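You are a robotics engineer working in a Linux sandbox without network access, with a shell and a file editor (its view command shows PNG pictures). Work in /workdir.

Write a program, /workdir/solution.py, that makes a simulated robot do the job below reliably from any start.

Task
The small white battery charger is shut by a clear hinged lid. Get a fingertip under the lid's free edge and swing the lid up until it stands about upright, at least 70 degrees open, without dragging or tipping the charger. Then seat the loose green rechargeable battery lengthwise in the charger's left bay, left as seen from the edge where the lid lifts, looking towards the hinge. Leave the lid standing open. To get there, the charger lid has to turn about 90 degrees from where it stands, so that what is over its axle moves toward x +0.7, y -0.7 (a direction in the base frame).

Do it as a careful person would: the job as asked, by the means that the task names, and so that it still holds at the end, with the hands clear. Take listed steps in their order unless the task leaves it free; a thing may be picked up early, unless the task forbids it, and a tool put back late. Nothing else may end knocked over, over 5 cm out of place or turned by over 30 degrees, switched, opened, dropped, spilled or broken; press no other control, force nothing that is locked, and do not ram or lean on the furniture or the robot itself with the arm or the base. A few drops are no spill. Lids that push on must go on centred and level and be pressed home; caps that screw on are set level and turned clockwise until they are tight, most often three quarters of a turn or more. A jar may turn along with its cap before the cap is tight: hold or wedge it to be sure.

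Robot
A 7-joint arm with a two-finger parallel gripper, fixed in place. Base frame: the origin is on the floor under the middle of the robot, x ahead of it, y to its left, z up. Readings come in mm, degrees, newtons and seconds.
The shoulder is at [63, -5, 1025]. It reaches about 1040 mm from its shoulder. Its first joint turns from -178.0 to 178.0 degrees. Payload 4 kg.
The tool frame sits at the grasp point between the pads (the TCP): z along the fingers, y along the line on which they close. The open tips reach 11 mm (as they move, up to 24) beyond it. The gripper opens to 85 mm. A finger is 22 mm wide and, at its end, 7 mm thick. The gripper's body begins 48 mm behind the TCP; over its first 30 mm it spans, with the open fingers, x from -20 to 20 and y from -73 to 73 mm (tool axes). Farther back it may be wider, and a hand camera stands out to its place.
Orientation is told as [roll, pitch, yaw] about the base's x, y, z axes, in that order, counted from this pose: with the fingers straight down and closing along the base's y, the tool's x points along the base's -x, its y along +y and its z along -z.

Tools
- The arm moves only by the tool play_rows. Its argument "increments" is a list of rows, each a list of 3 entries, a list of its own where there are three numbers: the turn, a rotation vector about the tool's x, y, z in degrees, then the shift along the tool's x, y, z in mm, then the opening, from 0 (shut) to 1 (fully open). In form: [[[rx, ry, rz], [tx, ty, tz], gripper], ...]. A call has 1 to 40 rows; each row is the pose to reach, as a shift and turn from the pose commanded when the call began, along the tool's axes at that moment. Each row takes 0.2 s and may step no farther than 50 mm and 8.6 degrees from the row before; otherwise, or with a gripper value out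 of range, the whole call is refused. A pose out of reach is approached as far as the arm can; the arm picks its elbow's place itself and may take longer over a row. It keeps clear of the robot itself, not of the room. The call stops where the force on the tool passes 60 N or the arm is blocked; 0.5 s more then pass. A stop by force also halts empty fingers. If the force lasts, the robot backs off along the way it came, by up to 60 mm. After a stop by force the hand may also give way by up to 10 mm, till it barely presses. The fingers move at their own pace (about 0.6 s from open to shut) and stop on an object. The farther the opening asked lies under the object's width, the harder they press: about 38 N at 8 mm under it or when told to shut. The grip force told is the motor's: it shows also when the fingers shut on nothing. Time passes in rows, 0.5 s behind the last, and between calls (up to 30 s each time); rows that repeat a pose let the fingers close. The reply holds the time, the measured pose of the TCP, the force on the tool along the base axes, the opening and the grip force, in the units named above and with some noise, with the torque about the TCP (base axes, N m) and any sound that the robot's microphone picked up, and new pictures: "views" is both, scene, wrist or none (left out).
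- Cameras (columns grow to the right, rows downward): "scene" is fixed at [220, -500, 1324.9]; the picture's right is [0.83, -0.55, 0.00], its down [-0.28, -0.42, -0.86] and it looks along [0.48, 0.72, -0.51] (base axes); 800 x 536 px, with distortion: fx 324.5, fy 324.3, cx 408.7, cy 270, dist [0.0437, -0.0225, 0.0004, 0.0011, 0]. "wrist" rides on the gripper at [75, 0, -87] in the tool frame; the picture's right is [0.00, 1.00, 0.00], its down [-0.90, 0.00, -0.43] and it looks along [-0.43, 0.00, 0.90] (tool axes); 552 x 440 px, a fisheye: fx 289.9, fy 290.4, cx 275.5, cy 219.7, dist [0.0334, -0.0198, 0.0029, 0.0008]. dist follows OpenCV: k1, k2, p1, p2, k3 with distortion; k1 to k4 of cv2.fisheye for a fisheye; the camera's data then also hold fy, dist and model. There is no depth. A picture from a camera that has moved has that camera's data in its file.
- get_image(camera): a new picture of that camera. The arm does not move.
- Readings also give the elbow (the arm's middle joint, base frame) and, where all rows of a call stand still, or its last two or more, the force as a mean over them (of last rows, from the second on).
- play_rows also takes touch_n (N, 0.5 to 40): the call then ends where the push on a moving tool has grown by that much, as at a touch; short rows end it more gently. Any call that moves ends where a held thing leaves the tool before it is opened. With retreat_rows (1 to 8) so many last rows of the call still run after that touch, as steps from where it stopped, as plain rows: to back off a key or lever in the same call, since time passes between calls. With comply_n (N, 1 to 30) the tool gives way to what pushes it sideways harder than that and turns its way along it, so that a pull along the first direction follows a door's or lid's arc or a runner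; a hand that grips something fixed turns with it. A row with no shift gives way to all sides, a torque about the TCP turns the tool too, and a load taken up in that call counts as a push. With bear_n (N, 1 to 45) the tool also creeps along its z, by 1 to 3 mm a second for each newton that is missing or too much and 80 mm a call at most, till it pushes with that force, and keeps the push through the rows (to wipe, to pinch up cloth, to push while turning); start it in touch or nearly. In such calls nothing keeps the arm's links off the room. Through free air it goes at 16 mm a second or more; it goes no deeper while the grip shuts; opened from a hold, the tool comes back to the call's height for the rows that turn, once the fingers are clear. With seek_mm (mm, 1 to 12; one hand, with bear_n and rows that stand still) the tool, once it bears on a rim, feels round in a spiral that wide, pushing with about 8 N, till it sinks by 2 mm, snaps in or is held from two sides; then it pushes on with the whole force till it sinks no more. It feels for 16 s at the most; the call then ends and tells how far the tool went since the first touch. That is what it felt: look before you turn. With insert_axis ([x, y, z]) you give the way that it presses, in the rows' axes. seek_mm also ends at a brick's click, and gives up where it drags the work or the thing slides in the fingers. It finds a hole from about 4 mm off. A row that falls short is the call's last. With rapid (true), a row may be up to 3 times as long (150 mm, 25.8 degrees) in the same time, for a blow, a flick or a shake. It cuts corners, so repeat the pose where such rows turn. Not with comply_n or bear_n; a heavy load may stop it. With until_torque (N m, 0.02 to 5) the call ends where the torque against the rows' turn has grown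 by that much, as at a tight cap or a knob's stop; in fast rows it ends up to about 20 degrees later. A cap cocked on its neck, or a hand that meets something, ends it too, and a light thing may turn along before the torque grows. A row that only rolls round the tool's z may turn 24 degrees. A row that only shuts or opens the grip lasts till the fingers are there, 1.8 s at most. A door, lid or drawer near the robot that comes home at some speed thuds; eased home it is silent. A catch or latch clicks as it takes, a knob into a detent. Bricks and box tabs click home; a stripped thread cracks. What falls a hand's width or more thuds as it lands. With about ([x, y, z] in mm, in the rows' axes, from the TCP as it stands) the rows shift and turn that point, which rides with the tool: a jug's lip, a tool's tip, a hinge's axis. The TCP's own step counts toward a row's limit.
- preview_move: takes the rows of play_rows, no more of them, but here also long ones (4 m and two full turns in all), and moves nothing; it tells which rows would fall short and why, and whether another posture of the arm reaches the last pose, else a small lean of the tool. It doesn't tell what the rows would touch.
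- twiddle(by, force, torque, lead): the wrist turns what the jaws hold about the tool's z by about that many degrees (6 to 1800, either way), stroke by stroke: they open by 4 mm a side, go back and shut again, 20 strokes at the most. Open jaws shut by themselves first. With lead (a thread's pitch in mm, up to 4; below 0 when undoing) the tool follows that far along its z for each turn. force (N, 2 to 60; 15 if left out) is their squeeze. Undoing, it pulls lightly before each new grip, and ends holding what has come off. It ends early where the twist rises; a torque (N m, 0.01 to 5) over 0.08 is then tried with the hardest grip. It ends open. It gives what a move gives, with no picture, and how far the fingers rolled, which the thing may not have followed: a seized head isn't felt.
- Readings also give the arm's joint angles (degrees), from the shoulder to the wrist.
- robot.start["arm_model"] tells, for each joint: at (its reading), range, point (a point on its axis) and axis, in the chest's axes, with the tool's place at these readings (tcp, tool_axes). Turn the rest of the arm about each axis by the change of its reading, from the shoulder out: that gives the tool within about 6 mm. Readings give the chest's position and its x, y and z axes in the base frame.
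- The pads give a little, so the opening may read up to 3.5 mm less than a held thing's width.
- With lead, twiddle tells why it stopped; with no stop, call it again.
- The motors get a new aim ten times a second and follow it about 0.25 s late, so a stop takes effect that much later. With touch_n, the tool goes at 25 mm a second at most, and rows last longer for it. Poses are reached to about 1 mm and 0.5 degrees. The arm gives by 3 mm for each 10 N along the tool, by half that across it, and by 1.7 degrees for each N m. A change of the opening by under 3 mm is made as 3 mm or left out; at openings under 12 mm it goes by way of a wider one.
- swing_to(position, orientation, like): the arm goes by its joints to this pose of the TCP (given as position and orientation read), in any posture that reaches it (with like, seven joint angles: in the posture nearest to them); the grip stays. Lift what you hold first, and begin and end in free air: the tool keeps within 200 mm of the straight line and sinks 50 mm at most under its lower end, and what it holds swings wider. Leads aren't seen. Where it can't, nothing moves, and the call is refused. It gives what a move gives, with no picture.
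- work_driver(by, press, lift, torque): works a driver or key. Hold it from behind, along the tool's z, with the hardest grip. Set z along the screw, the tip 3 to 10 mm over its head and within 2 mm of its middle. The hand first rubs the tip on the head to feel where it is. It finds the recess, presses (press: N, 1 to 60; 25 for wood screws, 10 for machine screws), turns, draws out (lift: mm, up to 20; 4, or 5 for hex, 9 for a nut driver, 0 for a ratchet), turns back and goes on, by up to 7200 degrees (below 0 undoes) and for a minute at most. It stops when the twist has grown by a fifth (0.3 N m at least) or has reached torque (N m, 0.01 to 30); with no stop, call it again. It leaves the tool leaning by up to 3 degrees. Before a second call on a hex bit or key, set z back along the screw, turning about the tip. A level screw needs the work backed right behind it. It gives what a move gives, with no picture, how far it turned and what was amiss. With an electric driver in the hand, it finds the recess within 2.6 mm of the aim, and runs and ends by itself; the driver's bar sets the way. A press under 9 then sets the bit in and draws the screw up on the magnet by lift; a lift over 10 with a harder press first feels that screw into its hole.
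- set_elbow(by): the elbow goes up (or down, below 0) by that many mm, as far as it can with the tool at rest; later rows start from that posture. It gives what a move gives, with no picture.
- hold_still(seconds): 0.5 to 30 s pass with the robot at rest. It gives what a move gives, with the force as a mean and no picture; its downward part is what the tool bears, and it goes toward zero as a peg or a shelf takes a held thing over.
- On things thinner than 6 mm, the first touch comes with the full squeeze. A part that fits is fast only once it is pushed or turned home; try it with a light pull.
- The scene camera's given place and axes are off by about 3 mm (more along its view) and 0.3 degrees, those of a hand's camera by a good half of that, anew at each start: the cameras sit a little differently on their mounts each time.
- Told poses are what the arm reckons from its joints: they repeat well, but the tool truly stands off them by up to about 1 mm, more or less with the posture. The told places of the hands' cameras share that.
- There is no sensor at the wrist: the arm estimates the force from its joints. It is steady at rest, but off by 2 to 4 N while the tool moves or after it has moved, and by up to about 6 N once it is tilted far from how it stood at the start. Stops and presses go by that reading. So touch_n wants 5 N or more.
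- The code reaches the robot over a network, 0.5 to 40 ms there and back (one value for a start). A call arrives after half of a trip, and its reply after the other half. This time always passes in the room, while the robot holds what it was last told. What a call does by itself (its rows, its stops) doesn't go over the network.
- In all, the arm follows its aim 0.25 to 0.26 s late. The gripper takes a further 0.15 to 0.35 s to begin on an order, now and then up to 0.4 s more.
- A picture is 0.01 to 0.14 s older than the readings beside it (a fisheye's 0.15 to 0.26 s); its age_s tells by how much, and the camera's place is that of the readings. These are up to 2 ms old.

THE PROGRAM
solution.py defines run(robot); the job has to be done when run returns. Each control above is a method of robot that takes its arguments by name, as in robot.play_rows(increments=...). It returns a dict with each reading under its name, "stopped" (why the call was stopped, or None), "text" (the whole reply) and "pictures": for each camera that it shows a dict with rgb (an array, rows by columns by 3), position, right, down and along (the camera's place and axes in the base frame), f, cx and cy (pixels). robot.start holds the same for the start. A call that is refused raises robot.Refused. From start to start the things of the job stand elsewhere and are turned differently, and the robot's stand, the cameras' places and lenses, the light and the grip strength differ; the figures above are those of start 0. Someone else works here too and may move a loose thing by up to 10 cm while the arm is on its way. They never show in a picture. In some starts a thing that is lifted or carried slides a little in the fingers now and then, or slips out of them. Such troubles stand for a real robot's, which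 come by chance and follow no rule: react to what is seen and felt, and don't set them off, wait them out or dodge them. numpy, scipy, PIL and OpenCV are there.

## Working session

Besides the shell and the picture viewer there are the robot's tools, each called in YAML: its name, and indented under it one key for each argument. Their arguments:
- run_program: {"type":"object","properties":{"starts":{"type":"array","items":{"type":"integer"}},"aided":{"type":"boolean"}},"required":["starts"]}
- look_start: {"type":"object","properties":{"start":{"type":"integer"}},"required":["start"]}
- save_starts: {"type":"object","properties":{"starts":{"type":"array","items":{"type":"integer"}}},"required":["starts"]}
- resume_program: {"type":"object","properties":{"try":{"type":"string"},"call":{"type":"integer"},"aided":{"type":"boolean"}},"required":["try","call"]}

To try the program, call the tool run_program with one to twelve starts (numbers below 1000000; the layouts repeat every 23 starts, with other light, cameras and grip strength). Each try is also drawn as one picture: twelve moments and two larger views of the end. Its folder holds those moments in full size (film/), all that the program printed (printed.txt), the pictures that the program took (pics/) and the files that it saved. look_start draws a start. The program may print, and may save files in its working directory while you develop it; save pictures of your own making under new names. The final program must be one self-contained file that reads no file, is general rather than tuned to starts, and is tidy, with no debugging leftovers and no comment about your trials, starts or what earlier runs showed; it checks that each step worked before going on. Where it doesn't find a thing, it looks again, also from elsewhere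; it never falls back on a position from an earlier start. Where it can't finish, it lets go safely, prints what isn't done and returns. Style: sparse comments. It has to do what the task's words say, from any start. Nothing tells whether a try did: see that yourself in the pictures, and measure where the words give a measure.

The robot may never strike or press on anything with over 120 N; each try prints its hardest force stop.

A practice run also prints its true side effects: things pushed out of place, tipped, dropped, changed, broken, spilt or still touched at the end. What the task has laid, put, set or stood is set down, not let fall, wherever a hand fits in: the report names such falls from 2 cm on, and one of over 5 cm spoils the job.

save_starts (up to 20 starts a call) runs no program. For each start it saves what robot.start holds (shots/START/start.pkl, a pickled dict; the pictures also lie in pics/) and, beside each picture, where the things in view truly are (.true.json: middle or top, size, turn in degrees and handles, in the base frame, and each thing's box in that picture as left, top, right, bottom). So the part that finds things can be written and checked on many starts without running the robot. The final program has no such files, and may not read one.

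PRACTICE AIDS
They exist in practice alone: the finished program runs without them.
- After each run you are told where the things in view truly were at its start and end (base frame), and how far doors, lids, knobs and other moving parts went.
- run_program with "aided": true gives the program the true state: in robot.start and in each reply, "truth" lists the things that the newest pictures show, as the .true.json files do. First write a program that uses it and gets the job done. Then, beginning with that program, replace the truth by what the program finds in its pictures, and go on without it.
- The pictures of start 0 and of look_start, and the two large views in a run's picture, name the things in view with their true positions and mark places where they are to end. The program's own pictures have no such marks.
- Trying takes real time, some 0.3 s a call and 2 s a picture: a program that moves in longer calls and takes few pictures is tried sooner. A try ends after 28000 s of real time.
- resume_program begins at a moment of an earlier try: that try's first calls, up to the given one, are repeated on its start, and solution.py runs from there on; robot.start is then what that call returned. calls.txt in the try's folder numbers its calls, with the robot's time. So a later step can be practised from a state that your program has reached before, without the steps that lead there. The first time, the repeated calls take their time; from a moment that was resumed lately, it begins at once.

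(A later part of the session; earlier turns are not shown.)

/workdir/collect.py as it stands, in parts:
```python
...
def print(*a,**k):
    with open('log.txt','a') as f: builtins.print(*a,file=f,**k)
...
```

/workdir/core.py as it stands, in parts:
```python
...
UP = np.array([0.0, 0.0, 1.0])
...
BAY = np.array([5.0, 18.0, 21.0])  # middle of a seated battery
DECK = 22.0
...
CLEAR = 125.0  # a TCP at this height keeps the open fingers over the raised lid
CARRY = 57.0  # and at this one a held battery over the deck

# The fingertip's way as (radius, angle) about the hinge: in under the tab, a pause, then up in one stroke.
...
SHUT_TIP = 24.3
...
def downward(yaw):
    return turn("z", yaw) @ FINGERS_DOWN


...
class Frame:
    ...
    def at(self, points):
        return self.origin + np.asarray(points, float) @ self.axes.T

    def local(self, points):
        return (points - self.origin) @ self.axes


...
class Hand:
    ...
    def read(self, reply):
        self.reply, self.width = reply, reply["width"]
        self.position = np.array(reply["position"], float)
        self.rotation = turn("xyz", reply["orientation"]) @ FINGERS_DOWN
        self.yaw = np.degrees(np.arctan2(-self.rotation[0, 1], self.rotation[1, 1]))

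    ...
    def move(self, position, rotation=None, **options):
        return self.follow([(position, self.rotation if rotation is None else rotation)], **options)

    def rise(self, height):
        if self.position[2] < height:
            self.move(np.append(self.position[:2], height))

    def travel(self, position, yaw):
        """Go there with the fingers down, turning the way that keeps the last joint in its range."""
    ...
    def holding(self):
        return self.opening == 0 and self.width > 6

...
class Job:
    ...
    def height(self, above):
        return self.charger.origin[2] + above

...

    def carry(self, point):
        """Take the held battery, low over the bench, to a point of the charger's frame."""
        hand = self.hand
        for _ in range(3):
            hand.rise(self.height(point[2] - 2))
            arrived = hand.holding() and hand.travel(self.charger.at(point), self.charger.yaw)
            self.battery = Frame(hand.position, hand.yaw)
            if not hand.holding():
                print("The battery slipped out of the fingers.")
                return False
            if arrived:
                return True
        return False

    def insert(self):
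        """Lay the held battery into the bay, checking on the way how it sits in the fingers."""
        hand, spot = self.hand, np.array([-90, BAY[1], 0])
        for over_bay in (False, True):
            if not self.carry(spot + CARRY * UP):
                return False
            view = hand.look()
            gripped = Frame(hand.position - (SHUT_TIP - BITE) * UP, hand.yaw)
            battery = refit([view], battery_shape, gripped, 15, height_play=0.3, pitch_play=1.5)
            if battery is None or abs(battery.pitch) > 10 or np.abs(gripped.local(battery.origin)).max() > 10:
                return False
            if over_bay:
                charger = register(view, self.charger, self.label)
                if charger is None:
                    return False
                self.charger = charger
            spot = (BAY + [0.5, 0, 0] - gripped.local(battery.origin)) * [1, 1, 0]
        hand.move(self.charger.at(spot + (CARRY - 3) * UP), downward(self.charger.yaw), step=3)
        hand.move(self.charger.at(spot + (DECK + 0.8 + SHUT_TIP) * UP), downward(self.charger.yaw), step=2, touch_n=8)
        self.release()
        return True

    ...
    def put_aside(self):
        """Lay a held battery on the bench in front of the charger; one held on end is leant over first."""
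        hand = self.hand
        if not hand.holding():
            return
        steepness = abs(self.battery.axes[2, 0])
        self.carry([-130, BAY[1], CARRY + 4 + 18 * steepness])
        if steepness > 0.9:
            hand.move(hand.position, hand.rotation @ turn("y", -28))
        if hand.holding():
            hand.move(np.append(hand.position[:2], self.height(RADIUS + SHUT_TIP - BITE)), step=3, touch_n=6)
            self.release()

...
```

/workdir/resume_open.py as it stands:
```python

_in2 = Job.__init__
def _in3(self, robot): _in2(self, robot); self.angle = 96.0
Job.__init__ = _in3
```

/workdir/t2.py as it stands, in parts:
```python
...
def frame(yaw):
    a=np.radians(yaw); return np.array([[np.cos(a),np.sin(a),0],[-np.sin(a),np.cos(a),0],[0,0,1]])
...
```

```bash
cd /workdir && ls && ls shots | head -50 && cat shots/0/pics/*scene*.true.json | head -60; cat summ2.py; cat drop.py; cat devtail.py
```

```text
base.py
cam.py
collect.py
core.py
core_v1.py
core_v2.py
core_v3.py
data.py
devtail.py
drop.py
lidtest.py
m.png
m2.png
m_scene.png
mk.sh
mont.py
pics
prisetest.py
resume_open.py
runs
shots
show.py
solution.py
start0
summ.py
summ2.py
t1.py
t10.py
t11.py
t2.py
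t3.py
t4.py
t5.py
t6.py
t7.py
t8.py
t9.py
tab.py
vis.py
0
1
10
11
12
13
14
15
16
17
18
19
2
20
21
22
3
4
5
6
7
8
9
{"time_s": 0.0, "things": [{"name": "charger lid", "centre": [685.0, -127.0, 772.0], "handles": [[659.0, -100.0, 773.0]], "moves": "turns", "axis": [0.71, 0.71, 0.0], "pivot": [711.0, -153.0, 771.0], "now": -0.0, "shut_open": [0.0, 105.0], "box": [469, 334, 504, 364]}, {"name": "rechargeable battery", "centre": [701.0, 65.0, 747.0], "size": [50.0, 14.0, 14.0], "yaw": 30.0, "tilt": 0, "foot_top_z": [740.0, 754.0], "box": [435, 305, 445, 319]}, {"name": "first charger bay", "top": [699.0, -114.0, 754.0], "size": [19.0, 55.0], "yaw": -135.0}]}import sys,glob,re
for d in sorted(glob.glob(f'runs/{sys.argv[1]}_*')):
    L=open(d+'/log.txt').read().splitlines(); out=[]; want=False
    for l in L:
        if l.startswith('DROP') or 'left the tool' in l: out.append('\n   '+(l if l[0]=='D' else 'SLIP '+re.search(r'\[.*?\]',l).group(0))); want=True
        elif want and 'PIC' in l and ' bat ' in l: out.append(re.search(r'PIC\d+',l).group(0)+' '+re.search(r'bat .*',l).group(0)); want=False
        elif re.match(r'   => (pick|press|tight_grasp)',l): out.append(re.sub(r'Grasp|twist=|shift=|opening=|_grasp|rue|alse','',l[6:]))
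        elif 'stopped in' in l or 'Error' in l: out.append('['+l.split()[1].split('.')[-2]+' STOP '+l.split('stopped in')[-1][:40]+']')
        elif 'search.look_twice' in l: out.append('s')
    pics=[l for l in L if 'PIC' in l]
    print(d[5:],L[-1].split()[0],' '.join(out),'\n   END',re.search(r'lid .*',pics[0]).group(0)[:30] if ' lid ' in pics[0] else '',re.search(r'lid .*',pics[-1]).group(0) if ' lid ' in pics[-1] else '')

_n = [0]; _ins = Job.insert
def _dropper(self):
    if _n[0] >= 3: return _ins(self)
    _n[0] += 1
    rng = np.random.default_rng(int(_S[0]['pictures']['wrist']['rgb'].sum()) + _n[0])
    x = rng.uniform(-42, 8)
    if not self.carry([-90, BAY[1], CARRY]): return False
    self.carry([x, BAY[1] + rng.uniform(-9, 7), CARRY]); _log('DROP at', round(x))
    self.hand.open_to(30); self.hand.rise(self.height(80)); self.hand.open_to(0)
    return False
Job.insert = _dropper


# ---- development wrapper ----
import pickle, traceback, sys
np.set_printoptions(suppress=True, linewidth=250, precision=1)
_f = open('log.txt', 'w'); _S = []; _T = {}; _J = []
def _log(*a): print(*a, file=_f, flush=True)
def _truth():
    out = ''
    l = _T.get('charger lid'); b = _T.get('rechargeable battery')
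    if l:
        C = Frame(np.r_[(np.array(l['pivot']) - 41 * np.array([1, -1, 0]) / 2 ** .5)[:2], 740], -45)
        out += f" lid {l['now']} piv {l['pivot'][:2]}"
        if b: out += f" bat {C.local(np.array(b['centre']))} yaw {b['yaw']} tilt {b['tilt']}"
    return out
_read = Hand.read
def _rd(self, reply):
    _read(self, reply)
    for t in reply.get('truth') or []: _T[t['name']] = t
    names = [f.name for f in traceback.extract_stack()[:-1] if f.name not in ('_w', '<module>', 'run', 'work', 'follow', '_run')][-3:]
    j = _J[0] if _J else None
    loc = j.charger.local(self.position) if j and j.charger else self.position
    pic = reply.get('pictures') and 'wrist' in reply['pictures']
    if pic: _S.append(dict(pictures={'wrist': reply['pictures']['wrist']}, truth=reply.get('truth', []), pose=(self.position, self.rotation, self.width), mount=getattr(self, 'mount', None), charger=j and j.charger and (j.charger.origin, j.charger.yaw)))
    _log(f"{reply['time_s']:.0f}", '.'.join(names), loc, f"y{self.yaw:.1f} w{self.width} F", reply['contact_force'], reply.get('stopped') or '', reply.get('heard') or '', f"PIC{len(_S)-1}" + _truth() if pic else '')
Hand.read = _rd
def _show(r):
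    j = _J[0] if _J else None
    if isinstance(r, Frame): return f"{r.origin} loc {j.charger.local(r.origin) if j and j.charger else ''} yaw {r.yaw:.1f} pitch {r.pitch:.1f}"
    return r if not isinstance(r, list) else ''
def _wrapf(owner, name):
    f = owner[name] if isinstance(owner, dict) else getattr(owner, name)
    def _w(*a, **k):
        r = f(*a, **k); _log('   =>', name, (_show(r[0]), round(r[1], 2)) if isinstance(r, tuple) else _show(r)); return r
    if isinstance(owner, dict): owner[name] = _w
    else: setattr(owner, name, _w)
for _n in ('fit', 'register', 'lid_angle', 'nub_contrast'): _wrapf(globals(), _n)
for _n in ('pick', 'insert', 'carry', 'press', 'polar_grasp', 'tight_grasp'): _wrapf(Job, _n)
_init = Job.__init__
def _in(self, robot): _init(self, robot); _J.append(self)
Job.__init__ = _in
_run = run
def run(robot):
    try: _run(robot)
    except Exception: _log(traceback.format_exc()); print('CRASH')
    pickle.dump(_S, open('shots.pkl', 'wb'))
```

```bash
cd /workdir && cat > t12.py <<'E'
import json,glob,numpy as np
from core import Frame
for s in range(23):
    T={}
    for f in glob.glob(f'shots/{s}/pics/*.true.json'):
        for t in json.load(open(f))['things']: T[t['name']]=t
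    l=T.get('charger lid'); b=T.get('rechargeable battery')
    if not l or not b: print(s,list(T)); continue
    C = Frame(np.r_[(np.array(l['pivot']) - 41 * np.array([1, -1, 0]) / 2 ** .5)[:2], 740], -45)
    print(s,l['axis'],C.origin.round(),C.local(np.array(b['centre'])).round(),b['yaw'],[n for n in T if n not in('charger lid','rechargeable battery','first charger bay')])
E
python3 t12.py; ls runs | tail -40
```

```text
0 [0.71, 0.71, 0.0] [ 682. -124.  740.] [-120.  147.    7.] 30.0 []
1 [0.71, 0.71, 0.0] [718. -88. 740.] [-222.   38.    7.] -29.0 []
2 [0.71, 0.71, 0.0] [718. -88. 740.] [-81. 107.   7.] 43.0 ['long socket rail switch', 'charger plug', 'charger cord', 'fan plug']
3 [0.71, 0.71, 0.0] [ 612. -124.  740.] [-122.  107.    7.] 142.0 []
4 [0.71, 0.71, 0.0] [ 647. -159.  740.] [-207.   25.    7.] -49.0 []
5 [0.71, 0.71, 0.0] [ 682. -124.  740.] [-77. 104.   7.] -105.0 []
6 [0.71, 0.71, 0.0] [ 682. -124.  740.] [-213.   46.    7.] 28.0 []
7 [0.71, 0.71, 0.0] [ 682. -124.  740.] [-198.   58.    7.] 64.0 ['long socket rail switch', 'battery charger', 'charger plug', 'charger cord']
8 [0.71, 0.71, 0.0] [ 647. -159.  740.] [-243.   52.    7.] -111.0 ['long socket rail switch', 'charger plug', 'charger cord', 'fan plug']
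9 [0.71, 0.71, 0.0] [718. -88. 740.] [-91.  64.   7.] -126.0 ['battery charger', 'long socket rail switch', 'charger cord', 'alkaline battery', 'charger plug', 'blue battery tray', 'soldering iron', 'iron cord']
10 [0.71, 0.71, 0.0] [718. -88. 740.] [-155.  103.    7.] 37.0 []
11 [0.71, 0.71, 0.0] [682. -53. 740.] [-129.  146.    7.] -120.0 ['long socket rail switch', 'charger plug']
12 [0.71, 0.71, 0.0] [ 682. -124.  740.] [-235.   86.    7.] -33.0 []
13 [0.71, 0.71, 0.0] [647. -88. 740.] [-238.  112.    7.] -104.0 []
14 [0.71, 0.71, 0.0] [682. -53. 740.] [-250.  151.    7.] -111.0 ['long socket rail switch', 'battery charger']
15 [0.71, 0.71, 0.0] [ 682. -124.  740.] [-172.  182.    7.] 80.0 []
16 [0.71, 0.71, 0.0] [682. -53. 740.] [-165.   71.    7.] -118.0 ['battery charger', 'long socket rail switch', 'charger cord', 'alkaline battery', 'charger plug']
17 [0.71, 0.71, 0.0] [647. -88. 740.] [-250.   93.    7.] -161.0 ['long socket rail switch', 'charger plug', 'charger cord', 'fan plug', 'fan cord', 'station plug', 'battery charger', 'fan rotor', 'fume fan']
18 [0.71, 0.71, 0.0] [ 647. -159.  740.] [-214.   52.    7.] 35.0 ['long socket rail switch', 'charger plug', 'charger cord', 'fan plug', 'battery charger', 'fan cord']
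19 [0.71, 0.71, 0.0] [718. -88. 740.] [-68. 129.   7.] -174.0 ['long socket rail switch', 'charger plug', 'charger cord', 'battery charger', 'fan plug', 'fan cord', 'fan switch', 'soldering iron', 'fume fan']
20 [0.71, 0.71, 0.0] [718. -88. 740.] [-299.  101.    7.] 90.0 ['long socket rail switch', 'charger plug', 'charger cord', 'fan plug', 'battery charger']
21 [0.71, 0.71, 0.0] [ 682. -124.  740.] [-97.  53.   7.] 156.0 []
22 [0.71, 0.71, 0.0] [ 612. -124.  740.] [-275.   56.    7.] -151.0 ['battery charger', 'long socket rail switch', 'charger cord', 'charger plug', 'soldering iron', 'alkaline battery', 'iron cord', 'fan plug', 'iron rest', 'fan rotor', 'fan cord', 'fan switch']
014_start217
015_start215
016_start218
016_start219
016_start220
016_start221
016_start222
016_start240
017_start300
017_start301
017_start302
017_start303
017_start304
017_start305
017_start306
017_start307
017_start308
017_start309
017_start310
017_start311
018_start304
018_start305
018_start311
019_start305
019_start308
020_start217
020_start304
020_start307
020_start310
021_start312
021_start313
021_start314
021_start315
021_start316
021_start317
021_start318
021_start319
021_start320
021_start321
021_start322
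```

```bash
cd /workdir && cp core.py core_v4.py && python3 - <<'E'
s=open('core.py').read()
def rep(a,b):
    global s
    assert s.count(a)==1,a
    s=s.replace(a,b)
rep('''CARRY = 57.0  # and at this one a held battery over the deck
''','''CARRY, CROSS = 57.0, 68.0  # and at these a held battery over the bench, and over the bays' sprung contacts
''')
rep('''    def carry(self, point):
        """Take the held battery, low over the bench, to a point of the charger's frame."""
        hand = self.hand
        for _ in range(3):
            hand.rise(self.height(point[2] - 2))
            arrived = hand.holding() and hand.travel(self.charger.at(point), self.charger.yaw)
''','''    def carry(self, spot, overhang=0.0):
        """Take the held battery over a spot of the charger's frame, as low as is safe."""
        hand = self.hand
        crossing = max(spot[0], self.charger.local(hand.position)[0]) > -60
        above = (CROSS if crossing else CARRY) + overhang
        for _ in range(3):
            hand.rise(self.height(above - 1))
            arrived = hand.holding() and hand.travel(self.charger.at([*spot, above]), self.charger.yaw)
''')
rep('''        hand, spot = self.hand, np.array([-90, BAY[1], 0])
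        for over_bay in (False, True):
            if not self.carry(spot + CARRY * UP):
''','''        hand, spot = self.hand, (-90, BAY[1])
        for over_bay in (False, True):
            if not self.carry(spot):
''')
rep('''            spot = (BAY + [0.5, 0, 0] - gripped.local(battery.origin)) * [1, 1, 0]
        hand.move(self.charger.at(spot + (CARRY - 3) * UP), downward(self.charger.yaw), step=3)
        hand.move(self.charger.at(spot + (DECK + 0.8 + SHUT_TIP) * UP), downward(self.charger.yaw), step=2, touch_n=8)
''','''            spot = (BAY + [0.5, 0, 0] - gripped.local(battery.origin))[:2]
        hand.move(self.charger.at([*spot, CARRY]), downward(self.charger.yaw), step=4)
        hand.move(self.charger.at([*spot, DECK + 0.8 + SHUT_TIP]), downward(self.charger.yaw), step=2, touch_n=8)
''')
rep('''        self.carry([-130, BAY[1], CARRY + 4 + 18 * steepness])
''','''        self.carry((-130, BAY[1]), overhang=3 + 18 * steepness)
''')
open('core.py','w').write(s)
d=open('drop.py').read()
d=d.replace('self.carry([-90, BAY[1], CARRY])','self.carry((-90, BAY[1]))').replace('self.carry([x, BAY[1] + rng.uniform(-9, 7), CARRY])','self.carry((x, BAY[1] + rng.uniform(-9, 7)))')
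open('drop.py','w').write(d)
E
grep -n "carry" core.py drop.py resume_open.py; awk 'length>120' core.py; cat core.py devtail.py > solution.py
```

```text
core.py:583:    def carry(self, spot, overhang=0.0):
core.py:603:            if not self.carry(spot):
core.py:633:        self.carry((-130, BAY[1]), overhang=3 + 18 * steepness)
drop.py:8:    if not self.carry((-90, BAY[1])): return False
drop.py:9:    self.carry((x, BAY[1] + rng.uniform(-9, 7))); _log('DROP at', round(x))
```

run_program:
  starts: [321,318,323,324,325,326]
  aided: true

```text
start 321: the program ran to its end; ended at 266 s after 138 calls; force stops 0; side effects: none; picture: runs/022_start321/film.png
truly, at the start (base frame, mm): charger lid middle [615.0, -127.0, 772.0], turned to -0.0 degrees (shut 0.0, open 105.0); rechargeable battery middle [457.0, 110.0, 747.0], turned -151.0 degrees; first charger bay top [628.0, -114.0, 754.0], turned -135.0 degrees; long socket rail switch middle [535.0, -238.0, 784.0], turned to 12.0 degrees (shut -12.0, open 12.0); charger plug middle [588.0, -291.0, 791.0], turned -135.0 degrees; charger cord middle [623.0, -245.0, 793.0]; battery charger middle [612.0, -124.0, 754.0], turned -135.0 degrees; fan plug middle [653.0, -356.0, 791.0], turned -135.0 degrees; fan cord middle [703.0, -357.0, 811.0]; soldering iron middle [771.0, -191.0, 776.0], turned -45.0 degrees; fan rotor middle [760.0, -310.0, 820.0], turned to -0.0 degrees (shut 0.0, open 360.0); fan switch middle [727.0, -283.0, 755.0], turned to -12.0 degrees (shut -12.0, open 12.0); fume fan middle [761.0, -314.0, 805.0], turned -170.0 degrees
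truly, at the end (base frame, mm): charger lid middle [644.0, -156.0, 808.0], turned to 96.8 degrees (shut 0.0, open 105.0); rechargeable battery middle [628.0, -114.0, 761.0], turned -45.0 degrees; first charger bay top [628.0, -115.0, 754.0], turned -135.0 degrees; battery charger middle [612.0, -124.0, 754.0], turned -135.0 degrees; charger cord middle [623.0, -245.0, 793.0]; soldering iron middle [771.0, -191.0, 776.0], turned -45.0 degrees; long socket rail switch middle [535.0, -238.0, 784.0], turned to 12.0 degrees (shut -12.0, open 12.0); charger plug middle [588.0, -291.0, 791.0], turned -135.0 degrees; iron cord middle [784.0, -112.0, 748.0]; alkaline battery middle [743.0, 29.0, 751.0], turned -45.0 degrees; iron rest middle [772.0, -192.0, 761.0], turned -135.0 degrees; alkaline battery middle [766.0, 44.0, 751.0], turned -45.0 degrees; fan rotor middle [760.0, -310.0, 820.0], turned to -0.0 degrees (shut 0.0, open 360.0); fan switch middle [727.0, -283.0, 755.0], turned to -12.0 degrees (shut -12.0, open 12.0); fume fan middle [761.0, -314.0, 805.0], turned -170.0 degrees; blue battery tray middle [781.0, 67.0, 751.0], turned -135.0 degrees
truly, parts that move: charger lid turns from 0 (shut) to 105 (open) degrees: -0 at the start, -0 to 96.8 on the way, 96.8 at the end; long socket rail switch turns from -12 (shut) to 12 (open) degrees: 12 at the start, 12 to 12 on the way, 12 at the end; fan rotor turns from 0 (shut) to 360 (open) degrees: -0 at the start, -0 to -0 on the way, -0 at the end; fan switch turns from -12 (shut) to 12 (open) degrees: -12 at the start, -12 to -12 on the way, -12 at the end; test wheel turns from 0 (shut) to 360 (open) degrees: -0 at the start, -0 to -0 on the way, -0 at the end; sprung charger contact slides from 0 (shut) to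 3 (open) mm: -0 at the start, -0 to 1.2 on the way, -0 at the end
The battery slipped out of the fingers.
The battery slipped out of the fingers.
Done: the battery is seated and the lid stands 96 degrees open.

start 318: the program ran to its end; ended at 162 s after 81 calls; force stops 0; side effects: none; picture: runs/022_start318/film.png
truly, at the start (base frame, mm): charger lid middle [721.0, -91.0, 772.0], turned to -0.0 degrees (shut 0.0, open 105.0); rechargeable battery middle [761.0, 51.0, 747.0], turned -174.0 degrees; first charger bay top [734.0, -79.0, 754.0], turned -135.0 degrees; long socket rail switch middle [641.0, -203.0, 784.0], turned to 12.0 degrees (shut -12.0, open 12.0); charger plug middle [694.0, -256.0, 791.0], turned -135.0 degrees; charger cord middle [729.0, -210.0, 793.0]; fan plug middle [759.0, -321.0, 791.0], turned -135.0 degrees; fan cord middle [809.0, -321.0, 811.0]; battery charger middle [718.0, -88.0, 754.0], turned -135.0 degrees; station plug middle [825.0, -386.0, 791.0], turned -135.0 degrees; fan rotor middle [867.0, -275.0, 820.0], turned to -0.0 degrees (shut 0.0, open 360.0)
truly, at the end (base frame, mm): charger lid middle [751.0, -122.0, 808.0], turned to 97.0 degrees (shut 0.0, open 105.0); rechargeable battery middle [735.0, -79.0, 761.0], turned -45.0 degrees; first charger bay top [735.0, -80.0, 754.0], turned -135.0 degrees; battery charger middle [718.0, -89.0, 754.0], turned -135.0 degrees; charger cord middle [729.0, -210.0, 793.0]; soldering iron middle [877.0, -155.0, 776.0], turned -45.0 degrees; long socket rail switch middle [641.0, -203.0, 784.0], turned to 12.0 degrees (shut -12.0, open 12.0); charger plug middle [694.0, -256.0, 791.0], turned -135.0 degrees; iron cord middle [890.0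, -76.0, 748.0]; alkaline battery middle [849.0, 65.0, 751.0], turned -45.0 degrees; iron rest middle [878.0, -156.0, 761.0], turned -135.0 degrees; alkaline battery middle [873.0, 79.0, 751.0], turned -45.0 degrees; fan rotor middle [867.0, -275.0, 820.0], turned to -0.0 degrees (shut 0.0, open 360.0); fan switch middle [833.0, -248.0, 755.0], turned to -12.0 degrees (shut -12.0, open 12.0); fume fan middle [867.0, -278.0, 805.0], turned -170.0 degrees; blue battery tray middle [887.0, 103.0, 751.0], turned -135.0 degrees
truly, parts that move: charger lid turns from 0 (shut) to 105 (open) degrees: -0 at the start, -0 to 97 on the way, 97 at the end; long socket rail switch turns from -12 (shut) to 12 (open) degrees: 12 at the start, 12 to 12 on the way, 12 at the end; fan rotor turns from 0 (shut) to 360 (open) degrees: -0 at the start, -0 to -0 on the way, -0 at the end; fan switch turns from -12 (shut) to 12 (open) degrees: -12 at the start, -12 to -12 on the way, -12 at the end; sprung charger contact slides from 0 (shut) to 3 (open) mm: -0 at the start, -0 to 0.6 on the way, -0 at the end; test wheel turns from 0 (shut) to 360 (open) degrees: -0 at the start, -0 to -0 on the way, -0 at the end
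Done: the battery is seated and the lid stands 97 degrees open.

start 323: the program ran to its end; ended at 149 s after 81 calls; force stops 0; side effects: none; picture: runs/022_start323/film.png
truly, at the start (base frame, mm): charger lid middle [721.0, -91.0, 772.0], turned to -0.0 degrees (shut 0.0, open 105.0); rechargeable battery middle [588.0, 96.0, 747.0], turned -29.0 degrees; first charger bay top [734.0, -79.0, 754.0], turned -135.0 degrees
truly, at the end (base frame, mm): charger lid middle [750.0, -121.0, 808.0], turned to 96.5 degrees (shut 0.0, open 105.0); rechargeable battery middle [734.0, -80.0, 761.0], turned -45.0 degrees; first charger bay top [735.0, -79.0, 754.0], turned -135.0 degrees; battery charger middle [718.0, -89.0, 754.0], turned -135.0 degrees; charger cord middle [729.0, -210.0, 793.0]; soldering iron middle [877.0, -155.0, 776.0], turned -45.0 degrees; long socket rail switch middle [641.0, -203.0, 784.0], turned to 12.0 degrees (shut -12.0, open 12.0); charger plug middle [694.0, -256.0, 791.0], turned -135.0 degrees; iron cord middle [890.0, -76.0, 748.0]; alkaline battery middle [849.0, 65.0, 751.0], turned -45.0 degrees; iron rest middle [878.0, -156.0, 761.0], turned -135.0 degrees; alkaline battery middle [873.0, 79.0, 751.0], turned -45.0 degrees; fan rotor middle [867.0, -275.0, 820.0], turned to -0.0 degrees (shut 0.0, open 360.0); fan switch middle [833.0, -248.0, 755.0], turned to -12.0 degrees (shut -12.0, open 12.0); fume fan middle [867.0, -278.0, 805.0], turned -170.0 degrees; blue battery tray middle [887.0, 103.0, 751.0], turned -135.0 degrees
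truly, parts that move: charger lid turns from 0 (shut) to 105 (open) degrees: -0 at the start, -0 to 96.5 on the way, 96.5 at the end; long socket rail switch turns from -12 (shut) to 12 (open) degrees: 12 at the start, 12 to 12 on the way, 12 at the end; fan switch turns from -12 (shut) to 12 (open) degrees: -12 at the start, -12 to -12 on the way, -12 at the end; fan rotor turns from 0 (shut) to 360 (open) degrees: -0 at the start, -0 to -0 on the way, -0 at the end; sprung charger contact slides from 0 (shut) to 3 (open) mm: -0 at the start, -0 to 1.2 on the way, -0 at the end; test wheel turns from 0 (shut) to 360 (open) degrees: -0 at the start, -0 to -0 on the way, -0 at the end
Done: the battery is seated and the lid stands 96 degrees open.

start 324: the program ran to its end; ended at 204 s after 94 calls; force stops 0; side effects: none; picture: runs/022_start324/film.png
truly, at the start (base frame, mm): charger lid middle [721.0, -91.0, 772.0], turned to -0.0 degrees (shut 0.0, open 105.0); rechargeable battery middle [737.0, 45.0, 747.0], turned 43.0 degrees; first charger bay top [734.0, -79.0, 754.0], turned -135.0 degrees; long socket rail switch middle [641.0, -203.0, 784.0], turned to 12.0 degrees (shut -12.0, open 12.0); charger plug middle [694.0, -256.0, 791.0], turned -135.0 degrees; charger cord middle [729.0, -210.0, 793.0]; fan plug middle [759.0, -321.0, 791.0], turned -135.0 degrees; fan cord middle [809.0, -321.0, 811.0]; battery charger middle [718.0, -88.0, 754.0], turned -135.0 degrees; station plug middle [825.0, -386.0, 791.0], turned -135.0 degrees
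truly, at the end (base frame, mm): charger lid middle [750.0, -120.0, 808.0], turned to 95.9 degrees (shut 0.0, open 105.0); rechargeable battery middle [735.0, -79.0, 761.0], turned -45.0 degrees; first charger bay top [735.0, -79.0, 754.0], turned -135.0 degrees; battery charger middle [718.0, -88.0, 754.0], turned -135.0 degrees; charger cord middle [729.0, -210.0, 793.0]; soldering iron middle [877.0, -155.0, 776.0], turned -45.0 degrees; long socket rail switch middle [641.0, -203.0, 784.0], turned to 12.0 degrees (shut -12.0, open 12.0); charger plug middle [694.0, -256.0, 791.0], turned -135.0 degrees; iron cord middle [890.0, -76.0, 748.0]; alkaline battery middle [849.0, 65.0, 751.0], turned -45.0 degrees; iron rest middle [878.0, -156.0, 761.0], turned -135.0 degrees; alkaline battery middle [873.0, 79.0, 751.0], turned -45.0 degrees; fan rotor middle [867.0, -275.0, 820.0], turned to -0.0 degrees (shut 0.0, open 360.0); fan switch middle [833.0, -248.0, 755.0], turned to -12.0 degrees (shut -12.0, open 12.0); fume fan middle [867.0, -278.0, 805.0], turned -170.0 degrees; blue battery tray middle [887.0, 103.0, 751.0], turned -135.0 degrees
truly, parts that move: charger lid turns from 0 (shut) to 105 (open) degrees: -0 at the start, -0 to 95.9 on the way, 95.9 at the end; long socket rail switch turns from -12 (shut) to 12 (open) degrees: 12 at the start, 12 to 12 on the way, 12 at the end; fan switch turns from -12 (shut) to 12 (open) degrees: -12 at the start, -12 to -12 on the way, -12 at the end; fan rotor turns from 0 (shut) to 360 (open) degrees: -0 at the start, -0 to -0 on the way, -0 at the end; sprung charger contact slides from 0 (shut) to 3 (open) mm: -0 at the start, -0 to 1.2 on the way, -0 at the end; test wheel turns from 0 (shut) to 360 (open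) degrees: -0 at the start, -0 to -0 on the way, -0 at the end
The battery was not picked up; looking for it again.
Done: the battery is seated and the lid stands 96 degrees open.

start 325: the program ran to its end; ended at 154 s after 80 calls; force stops 0; side effects: none; picture: runs/022_start325/film.png
truly, at the start (base frame, mm): charger lid middle [615.0, -127.0, 772.0], turned to -0.0 degrees (shut 0.0, open 105.0); rechargeable battery middle [602.0, 38.0, 747.0], turned 142.0 degrees; first charger bay top [628.0, -114.0, 754.0], turned -135.0 degrees; long socket rail switch middle [535.0, -238.0, 784.0], turned to 12.0 degrees (shut -12.0, open 12.0); charger plug middle [588.0, -291.0, 791.0], turned -135.0 degrees; charger cord middle [623.0, -245.0, 793.0]; battery charger middle [612.0, -124.0, 754.0], turned -135.0 degrees; fan plug middle [653.0, -356.0, 791.0], turned -135.0 degrees; fan cord middle [703.0, -357.0, 811.0]; fan rotor middle [760.0, -310.0, 820.0], turned to -0.0 degrees (shut 0.0, open 360.0); soldering iron middle [771.0, -191.0, 776.0], turned -45.0 degrees
truly, at the end (base frame, mm): charger lid middle [645.0, -157.0, 808.0], turned to 97.0 degrees (shut 0.0, open 105.0); rechargeable battery middle [630.0, -116.0, 761.0], turned -45.0 degrees; first charger bay top [630.0, -116.0, 754.0], turned -135.0 degrees; battery charger middle [613.0, -125.0, 754.0], turned -135.0 degrees; charger cord middle [624.0, -246.0, 793.0]; soldering iron middle [771.0, -191.0, 776.0], turned -45.0 degrees; long socket rail switch middle [535.0, -238.0, 784.0], turned to 12.0 degrees (shut -12.0, open 12.0); charger plug middle [588.0, -291.0, 791.0], turned -135.0 degrees; iron cord middle [784.0, -112.0, 748.0]; alkaline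 battery middle [743.0, 29.0, 751.0], turned -45.0 degrees; iron rest middle [772.0, -192.0, 761.0], turned -135.0 degrees; alkaline battery middle [766.0, 44.0, 751.0], turned -45.0 degrees; fan rotor middle [760.0, -310.0, 820.0], turned to -0.0 degrees (shut 0.0, open 360.0); fan switch middle [727.0, -283.0, 755.0], turned to -12.0 degrees (shut -12.0, open 12.0); fume fan middle [761.0, -314.0, 805.0], turned -170.0 degrees; blue battery tray middle [781.0, 67.0, 751.0], turned -135.0 degrees
truly, parts that move: charger lid turns from 0 (shut) to 105 (open) degrees: -0 at the start, -0 to 97 on the way, 97 at the end; long socket rail switch turns from -12 (shut) to 12 (open) degrees: 12 at the start, 12 to 12 on the way, 12 at the end; fan rotor turns from 0 (shut) to 360 (open) degrees: -0 at the start, -0 to -0 on the way, -0 at the end; test wheel turns from 0 (shut) to 360 (open) degrees: -0 at the start, -0 to -0 on the way, -0 at the end; fan switch turns from -12 (shut) to 12 (open) degrees: -12 at the start, -12 to -12 on the way, -12 at the end; sprung charger contact slides from 0 (shut) to 3 (open) mm: -0 at the start, -0 to 1.2 on the way, -0 at the end
Done: the battery is seated and the lid stands 96 degrees open.

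start 326: the program ran to its end; ended at 171 s after 91 calls; force stops 0; side effects: none; picture: runs/022_start326/film.png
truly, at the start (base frame, mm): charger lid middle [650.0, -162.0, 772.0], turned to -0.0 degrees (shut 0.0, open 105.0); rechargeable battery middle [518.0, 5.0, 747.0], turned -49.0 degrees; first charger bay top [663.0, -150.0, 754.0], turned -135.0 degrees; long socket rail switch middle [570.0, -273.0, 784.0], turned to 12.0 degrees (shut -12.0, open 12.0); charger plug middle [624.0, -327.0, 791.0], turned -135.0 degrees; charger cord middle [658.0, -281.0, 793.0]; battery charger middle [647.0, -159.0, 754.0], turned -135.0 degrees; fan plug middle [689.0, -392.0, 791.0], turned -135.0 degrees; fan cord middle [738.0, -392.0, 811.0]; fan rotor middle [796.0, -346.0, 820.0], turned to -0.0 degrees (shut 0.0, open 360.0); soldering iron middle [806.0, -226.0, 776.0], turned -45.0 degrees; fume fan middle [796.0, -349.0, 805.0], turned -170.0 degrees; station plug middle [754.0, -457.0, 791.0], turned -135.0 degrees; iron rest middle [807.0, -227.0, 761.0], turned -135.0 degrees
truly, at the end (base frame, mm): charger lid middle [679.0, -191.0, 808.0], turned to 96.6 degrees (shut 0.0, open 105.0); rechargeable battery middle [664.0, -150.0, 761.0], turned -45.0 degrees; first charger bay top [664.0, -150.0, 754.0], turned -135.0 degrees; battery charger middle [647.0, -159.0, 754.0], turned -135.0 degrees; charger cord middle [658.0, -281.0, 793.0]; soldering iron middle [806.0, -226.0, 776.0], turned -45.0 degrees; long socket rail switch middle [570.0, -273.0, 784.0], turned to 12.0 degrees (shut -12.0, open 12.0); charger plug middle [624.0, -327.0, 791.0], turned -135.0 degrees; iron cord middle [819.0, -147.0, 748.0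]; alkaline battery middle [779.0, -6.0, 751.0], turned -45.0 degrees; iron rest middle [807.0, -227.0, 761.0], turned -135.0 degrees; alkaline battery middle [802.0, 8.0, 751.0], turned -45.0 degrees; fan rotor middle [796.0, -346.0, 820.0], turned to -0.0 degrees (shut 0.0, open 360.0); fan switch middle [763.0, -319.0, 755.0], turned to -12.0 degrees (shut -12.0, open 12.0); fume fan middle [796.0, -349.0, 805.0], turned -170.0 degrees; blue battery tray middle [817.0, 32.0, 751.0], turned -135.0 degrees
truly, parts that move: charger lid turns from 0 (shut) to 105 (open) degrees: -0 at the start, -0 to 96.6 on the way, 96.6 at the end; long socket rail switch turns from -12 (shut) to 12 (open) degrees: 12 at the start, 12 to 12 on the way, 12 at the end; fan rotor turns from 0 (shut) to 360 (open) degrees: -0 at the start, -0 to -0 on the way, -0 at the end; test wheel turns from 0 (shut) to 360 (open) degrees: -0 at the start, -0 to -0 on the way, -0 at the end; fan switch turns from -12 (shut) to 12 (open) degrees: -12 at the start, -12 to -12 on the way, -12 at the end; sprung charger contact slides from 0 (shut) to 3 (open) mm: -0 at the start, -0 to 0.2 on the way, -0 at the end
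The battery was not picked up; looking for it again.
Done: the battery is seated and the lid stands 97 degrees open.
```

```bash
cd /workdir && python3 summ2.py 022; for s in 321 318 325; do echo == $s; grep -n -A22 "=> pick True" runs/022_start$s/log.txt | tail -26 | cut -c1-210; done
```

```text
022_start318 162 s s s s pick T press T 
   END lid -0.0 piv [747.0, -117.0] b lid 97.0 piv [747.0, -118.0] bat [ 4.9 19.1 21. ] yaw -45.0 tilt 1
022_start321 266 s s s s s s pick T 
   SLIP [-199.6   40.    57.4] PIC20 bat [-216.4   42.4    7. ] yaw -120.0 tilt 13 pick T 
   SLIP [-90.2  17.4  56.6] PIC27 bat [-91.9  25.5   7. ] yaw -48.0 tilt 36 pick T press T 
   END lid -0.0 piv [641.0, -153.0] b lid 96.8 piv [641.0, -153.0] bat [ 4.2 18.4 21. ] yaw -45.0 tilt 46
022_start323 149 s s s s pick T press T 
   END lid -0.0 piv [747.0, -117.0] b lid 96.5 piv [747.0, -118.0] bat [ 4.9 17.7 21. ] yaw -45.0 tilt 0
022_start324 204 s s s s pick F pick T press T 
   END lid -0.0 piv [747.0, -117.0] b lid 95.9 piv [747.0, -117.0] bat [ 5.6 18.4 21. ] yaw -45.0 tilt 114
022_start325 154 s s s s pick T [press STOP  row 17: the force on the tool changed b] press T 
   END lid -0.0 piv [641.0, -153.0] b lid 97.0 piv [642.0, -154.0] bat [ 5.6 18.4 21. ] yaw -45.0 tilt 1
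022_start326 171 s s s s pick F pick T press T 
   END lid -0.0 piv [676.0, -188.0] b lid 96.6 piv [676.0, -188.0] bat [ 5.6 18.4 21. ] yaw -45.0 tilt 135
== 321
136-192 hover.open_to.wait [-91.9  24.8 140. ] y-48.1 w34.4 F [2.2, 1.1, -0.6]   
137-194 polar_grasp.hover.move [-91.7  25.2  61.8] y-48.1 w34.4 F [1.2, 0.3, 1.9]   
--
155:   => pick True
156-221 carry.rise.move [-91.8  25.5  56.6] y-48.3 w14.0 F [2.1, 0.9, -0.5]   
157-223 insert.carry.travel [-89.6  18.1  57.1] y-45.4 w14.0 F [0.3, 0.0, 0.0]   
158-   => carry True
159-224 insert.look.wait [-89.8  18.1  57. ] y-45.4 w14.0 F [0.3, 0.1, 0.1]   PIC34 lid 96.8 piv [641.0, -153.0] bat [-89.8  17.7  38. ] yaw -45.0 tilt 38
160-   => fit ('[561.5 -47.6 779.4] loc [-89.6  18.3  37.7] yaw -45.3 pitch 0.5', np.float64(0.37))
161-225 carry.rise.move [-90.1  17.8  66.4] y-45.4 w14.0 F [-0.2, -0.3, -1.3]   
162-227 insert.carry.travel [ 5.7 17.7 68. ] y-45.3 w14.0 F [0.8, 1.8, -0.1]   
163-   => carry True
164-228 insert.look.wait [ 5.5 17.7 68. ] y-45.3 w14.0 F [0.9, 1.7, -0.1]   PIC35 lid 96.8 piv [641.0, -153.0] bat [ 5.6 17.  50. ] yaw -45.0 tilt 42
165-   => fit ('[ 628.2 -115.7  790.4] loc [ 5.8 17.8 48.7] yaw -45.3 pitch 0.0', np.float64(0.26))
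166-   => register [ 611.9 -123.7  741.7] loc [-0.   0.5  0. ] yaw -45.3 pitch 0.0
167-229 load_battery.insert.move [ 5.2 18.4 57. ] y-45.3 w14.0 F [1.8, 0.3, 1.3]   
168-231 load_battery.insert.move [ 4.9 18.1 47.6] y-45.3 w14.0 F [0.3, 1.6, 1.0]   
169-233 release.open_to.wait [ 5.2 17.8 46.8] y-45.3 w22.8 F [0.6, 1.0, 1.0]   
170-235 insert.release.move [ 5.5 18.  61.7] y-45.3 w22.8 F [2.3, -0.5, 0.2]   
171-   => insert True
172-237 look_down.rise.move [  5.5  18.4 123.3] y-45.3 w22.8 F [0.7, 1.0, -0.6]   
173-239 look_down.open_to.wait [  5.4  18.5 123.1] y-45.3 w85.2 F [0.7, 1.0, -0.6]   
174-241 look_down.look_twice.travel [-15.  -30.7 125.1] y-45.4 w85.2 F [1.8, 1.4, 0.7]   
175-242 look_twice.look.wait [-15.  -30.7 125. ] y-45.4 w85.2 F [1.8, 1.4, 0.7]   PIC36 lid 96.8 piv [641.0, -153.0] bat [ 4.9 17.7 29. ] yaw -45.0 tilt 42
176-243 look_down.look_twice.travel [-14.7  29.8 125.2] y-45.0 w85.2 F [0.8, -0.5, 1.4]   
177-244 look_twice.look.wait [-14.7  30.  125.3] y-45.0 w85.2 F [0.9, -0.5, 1.5]   PIC37 lid 96.8 piv [641.0, -153.0] bat [ 4.9 17.7 29. ] yaw -45.0 tilt 42
== 318
72:   => pick True
73-113 carry.rise.move [-68.9 128.8  55.8] y-174.8 w13.9 F [-1.1, -1.7, -0.1]   
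74-118 insert.carry.travel [-89.3  17.9  58. ] y-44.8 w13.9 F [-2.6, -2.0, -0.4]   
75-   => carry True
76-118 insert.look.wait [-89.4  18.   57.8] y-44.9 w13.9 F [-2.6, -2.0, -0.4]   PIC18 lid 97.0 piv [747.0, -117.0] bat [-89.8  17.7  38. ] yaw -45.0 tilt 1
77-   => fit ('[667.1 -12.4 778.3] loc [-89.7  18.2  38.5] yaw -44.7 pitch 0.1', np.float64(0.34))
78-120 carry.rise.move [-89.6  17.7  66.5] y-44.9 w13.9 F [-0.8, -1.1, -0.5]   
79-122 insert.carry.travel [ 5.7 17.5 67.9] y-44.9 w13.9 F [-0.6, -2.1, 1.1]   
80-   => carry True
81-122 insert.look.wait [ 5.5 17.5 67.6] y-44.9 w13.9 F [-0.6, -2.0, 1.1]   PIC19 lid 97.0 piv [747.0, -117.0] bat [ 4.9 17.7 48. ] yaw -45.0 tilt 1
82-   => fit ('[733.6 -79.6 788.2] loc [ 4.9 17.7 48.4] yaw -44.7 pitch -0.8', np.float64(0.28))
83-   => register [717.7 -88.9 739.8] loc [ 0.2 -0.1  0. ] yaw -45.1 pitch 0.0
84-124 load_battery.insert.move [ 6.4 18.  57.5] y-45.4 w13.9 F [-0.8, -1.8, 1.3]   
85-127 load_battery.insert.move [ 6.  17.9 47.4] y-45.4 w13.9 F [-0.5, 1.6, 3.4]   
86-128 release.open_to.wait [ 6.1 17.8 46.5] y-44.9 w22.8 F [-0.6, 0.0, 0.4]   
87-130 insert.release.move [ 5.9 17.7 61.9] y-44.9 w22.8 F [-0.2, -1.3, 0.5]   
88-   => insert True
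89-132 look_down.rise.move [  5.8  17.6 122.9] y-44.9 w22.8 F [-1.2, 0.4, 0.5]   
90-135 look_down.open_to.wait [  5.8  17.5 122.8] y-44.9 w85.2 F [-1.2, 0.5, 0.5]   
91-136 look_down.look_twice.travel [-15.4 -29.2 124.8] y-45.3 w85.2 F [-0.2, -0.9, -0.7]   
92-137 look_twice.look.wait [-15.4 -29.2 124.7] y-45.3 w85.2 F [-0.2, -0.9, -0.7]   PIC20 lid 97.0 piv [747.0, -118.0] bat [ 5.6 18.4 26. ] yaw -45.0 tilt 11
93-139 look_down.look_twice.travel [-14.6  29.8 125.2] y-45.3 w85.2 F [0.8, -0.3, 1.7]   
94-139 look_twice.look.wait [-14.6  29.8 125.3] y-45.3 w85.2 F [0.7, -0.3, 1.7]   PIC21 lid 97.0 piv [747.0, -118.0] bat [ 5.6 18.4 26. ] yaw -45.0 tilt 11
== 325
71:   => pick True
72-104 carry.rise.move [-119.3  108.    56. ] y141.8 w14.0 F [0.0, 1.2, -0.5]   
73-110 insert.carry.travel [-90.5  18.1  56.9] y-45.4 w14.0 F [-0.9, 1.0, -1.6]   
74-   => carry True
75-111 insert.look.wait [-90.5  18.1  56.7] y-44.9 w14.0 F [-0.5, 0.8, -1.4]   PIC18 lid 97.0 piv [641.0, -153.0] bat [-90.5  18.4  38. ] yaw -45.0 tilt 2
76-   => fit ('[560.3 -47.1 778.3] loc [-90.3  18.1  37.4] yaw -44.8 pitch 0.3', np.float64(0.52))
77-112 carry.rise.move [-89.9  18.   67.3] y-44.9 w14.0 F [0.1, 1.8, -1.9]   
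78-114 insert.carry.travel [ 5.2 17.2 68. ] y-45.4 w14.0 F [-0.6, 1.1, -1.9]   
79-   => carry True
80-115 insert.look.wait [ 5.2 17.2 68.1] y-45.4 w14.0 F [-0.6, 1.1, -1.9]   PIC19 lid 97.0 piv [641.0, -153.0] bat [ 4.9 17.7 49. ] yaw -45.0 tilt 2
81-   => fit ('[ 627.  -115.1  789.7] loc [ 5.  17.3 48.9] yaw -45.5 pitch 1.2', np.float64(0.3))
82-   => register [ 611.5 -124.4  740.9] loc [ 0.6 -0.2  0. ] yaw -45.1 pitch 0.0
83-116 load_battery.insert.move [ 5.2 18.5 56.4] y-44.9 w14.0 F [-0.3, 1.5, -0.2]   
84-119 load_battery.insert.move [ 6.2 17.9 48. ] y-44.9 w14.0 F [0.1, 0.7, 0.2]   
85-120 release.open_to.wait [ 6.2 18.1 47.1] y-44.9 w23.0 F [0.1, 0.3, 0.2]   
86-122 insert.release.move [ 6.  17.9 62.5] y-44.9 w23.0 F [0.0, 1.7, -1.6]   
87-   => insert True
88-124 look_down.rise.move [  6.6  18.4 122.6] y-44.9 w23.0 F [-1.0, 0.1, -1.3]   
89-126 look_down.open_to.wait [  6.5  18.3 122.4] y-45.3 w85.0 F [-1.2, 0.0, -1.7]   
90-128 look_down.look_twice.travel [-15.4 -30.2 125.4] y-44.9 w85.0 F [-0.3, 0.9, 0.5]   
91-129 look_twice.look.wait [-15.5 -30.1 125.5] y-44.9 w85.0 F [-0.3, 0.9, 0.4]   PIC20 lid 96.9 piv [642.0, -154.0] bat [ 5.6 18.4 29. ] yaw -45.0 tilt 2
92-130 look_down.look_twice.travel [-15.   29.9 125. ] y-45.0 w85.0 F [-1.5, 0.4, -0.7]   
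93-131 look_twice.look.wait [-15.   29.9 125.1] y-45.0 w85.0 F [-1.5, 0.3, -0.6]   PIC21 lid 96.9 piv [642.0, -154.0] bat [ 5.6 18.4 29. ] yaw -45.0 tilt 2
```

View /workdir/runs/022_start321/film.png

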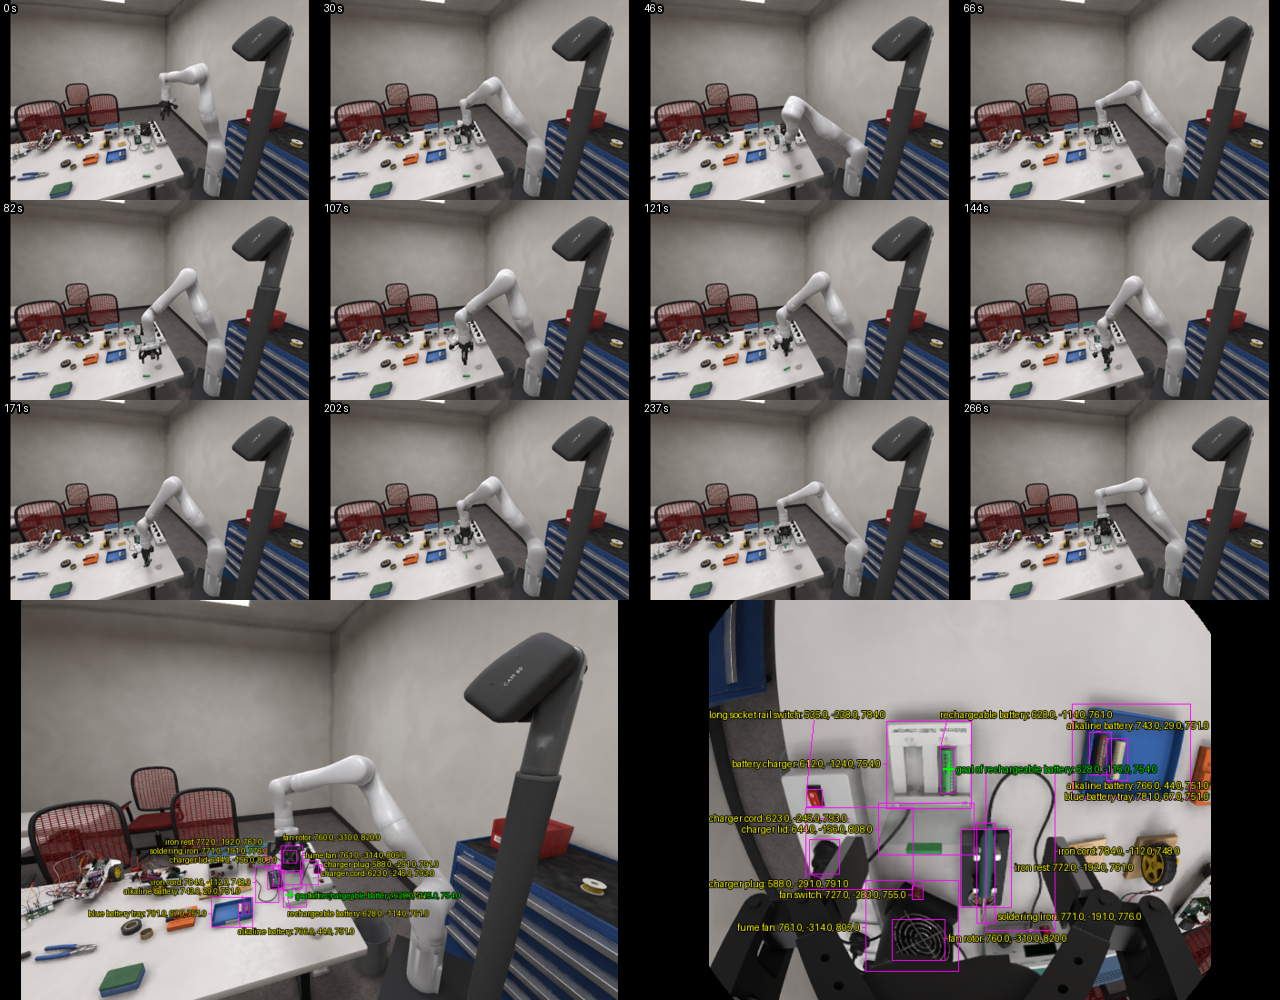

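```bash
cd /workdir && cp core.py solution.py && cp core.py core_v5.py && python3 -m pyflakes solution.py 2>/dev/null; python3 -c "import solution"
```

```text
(no output)
```

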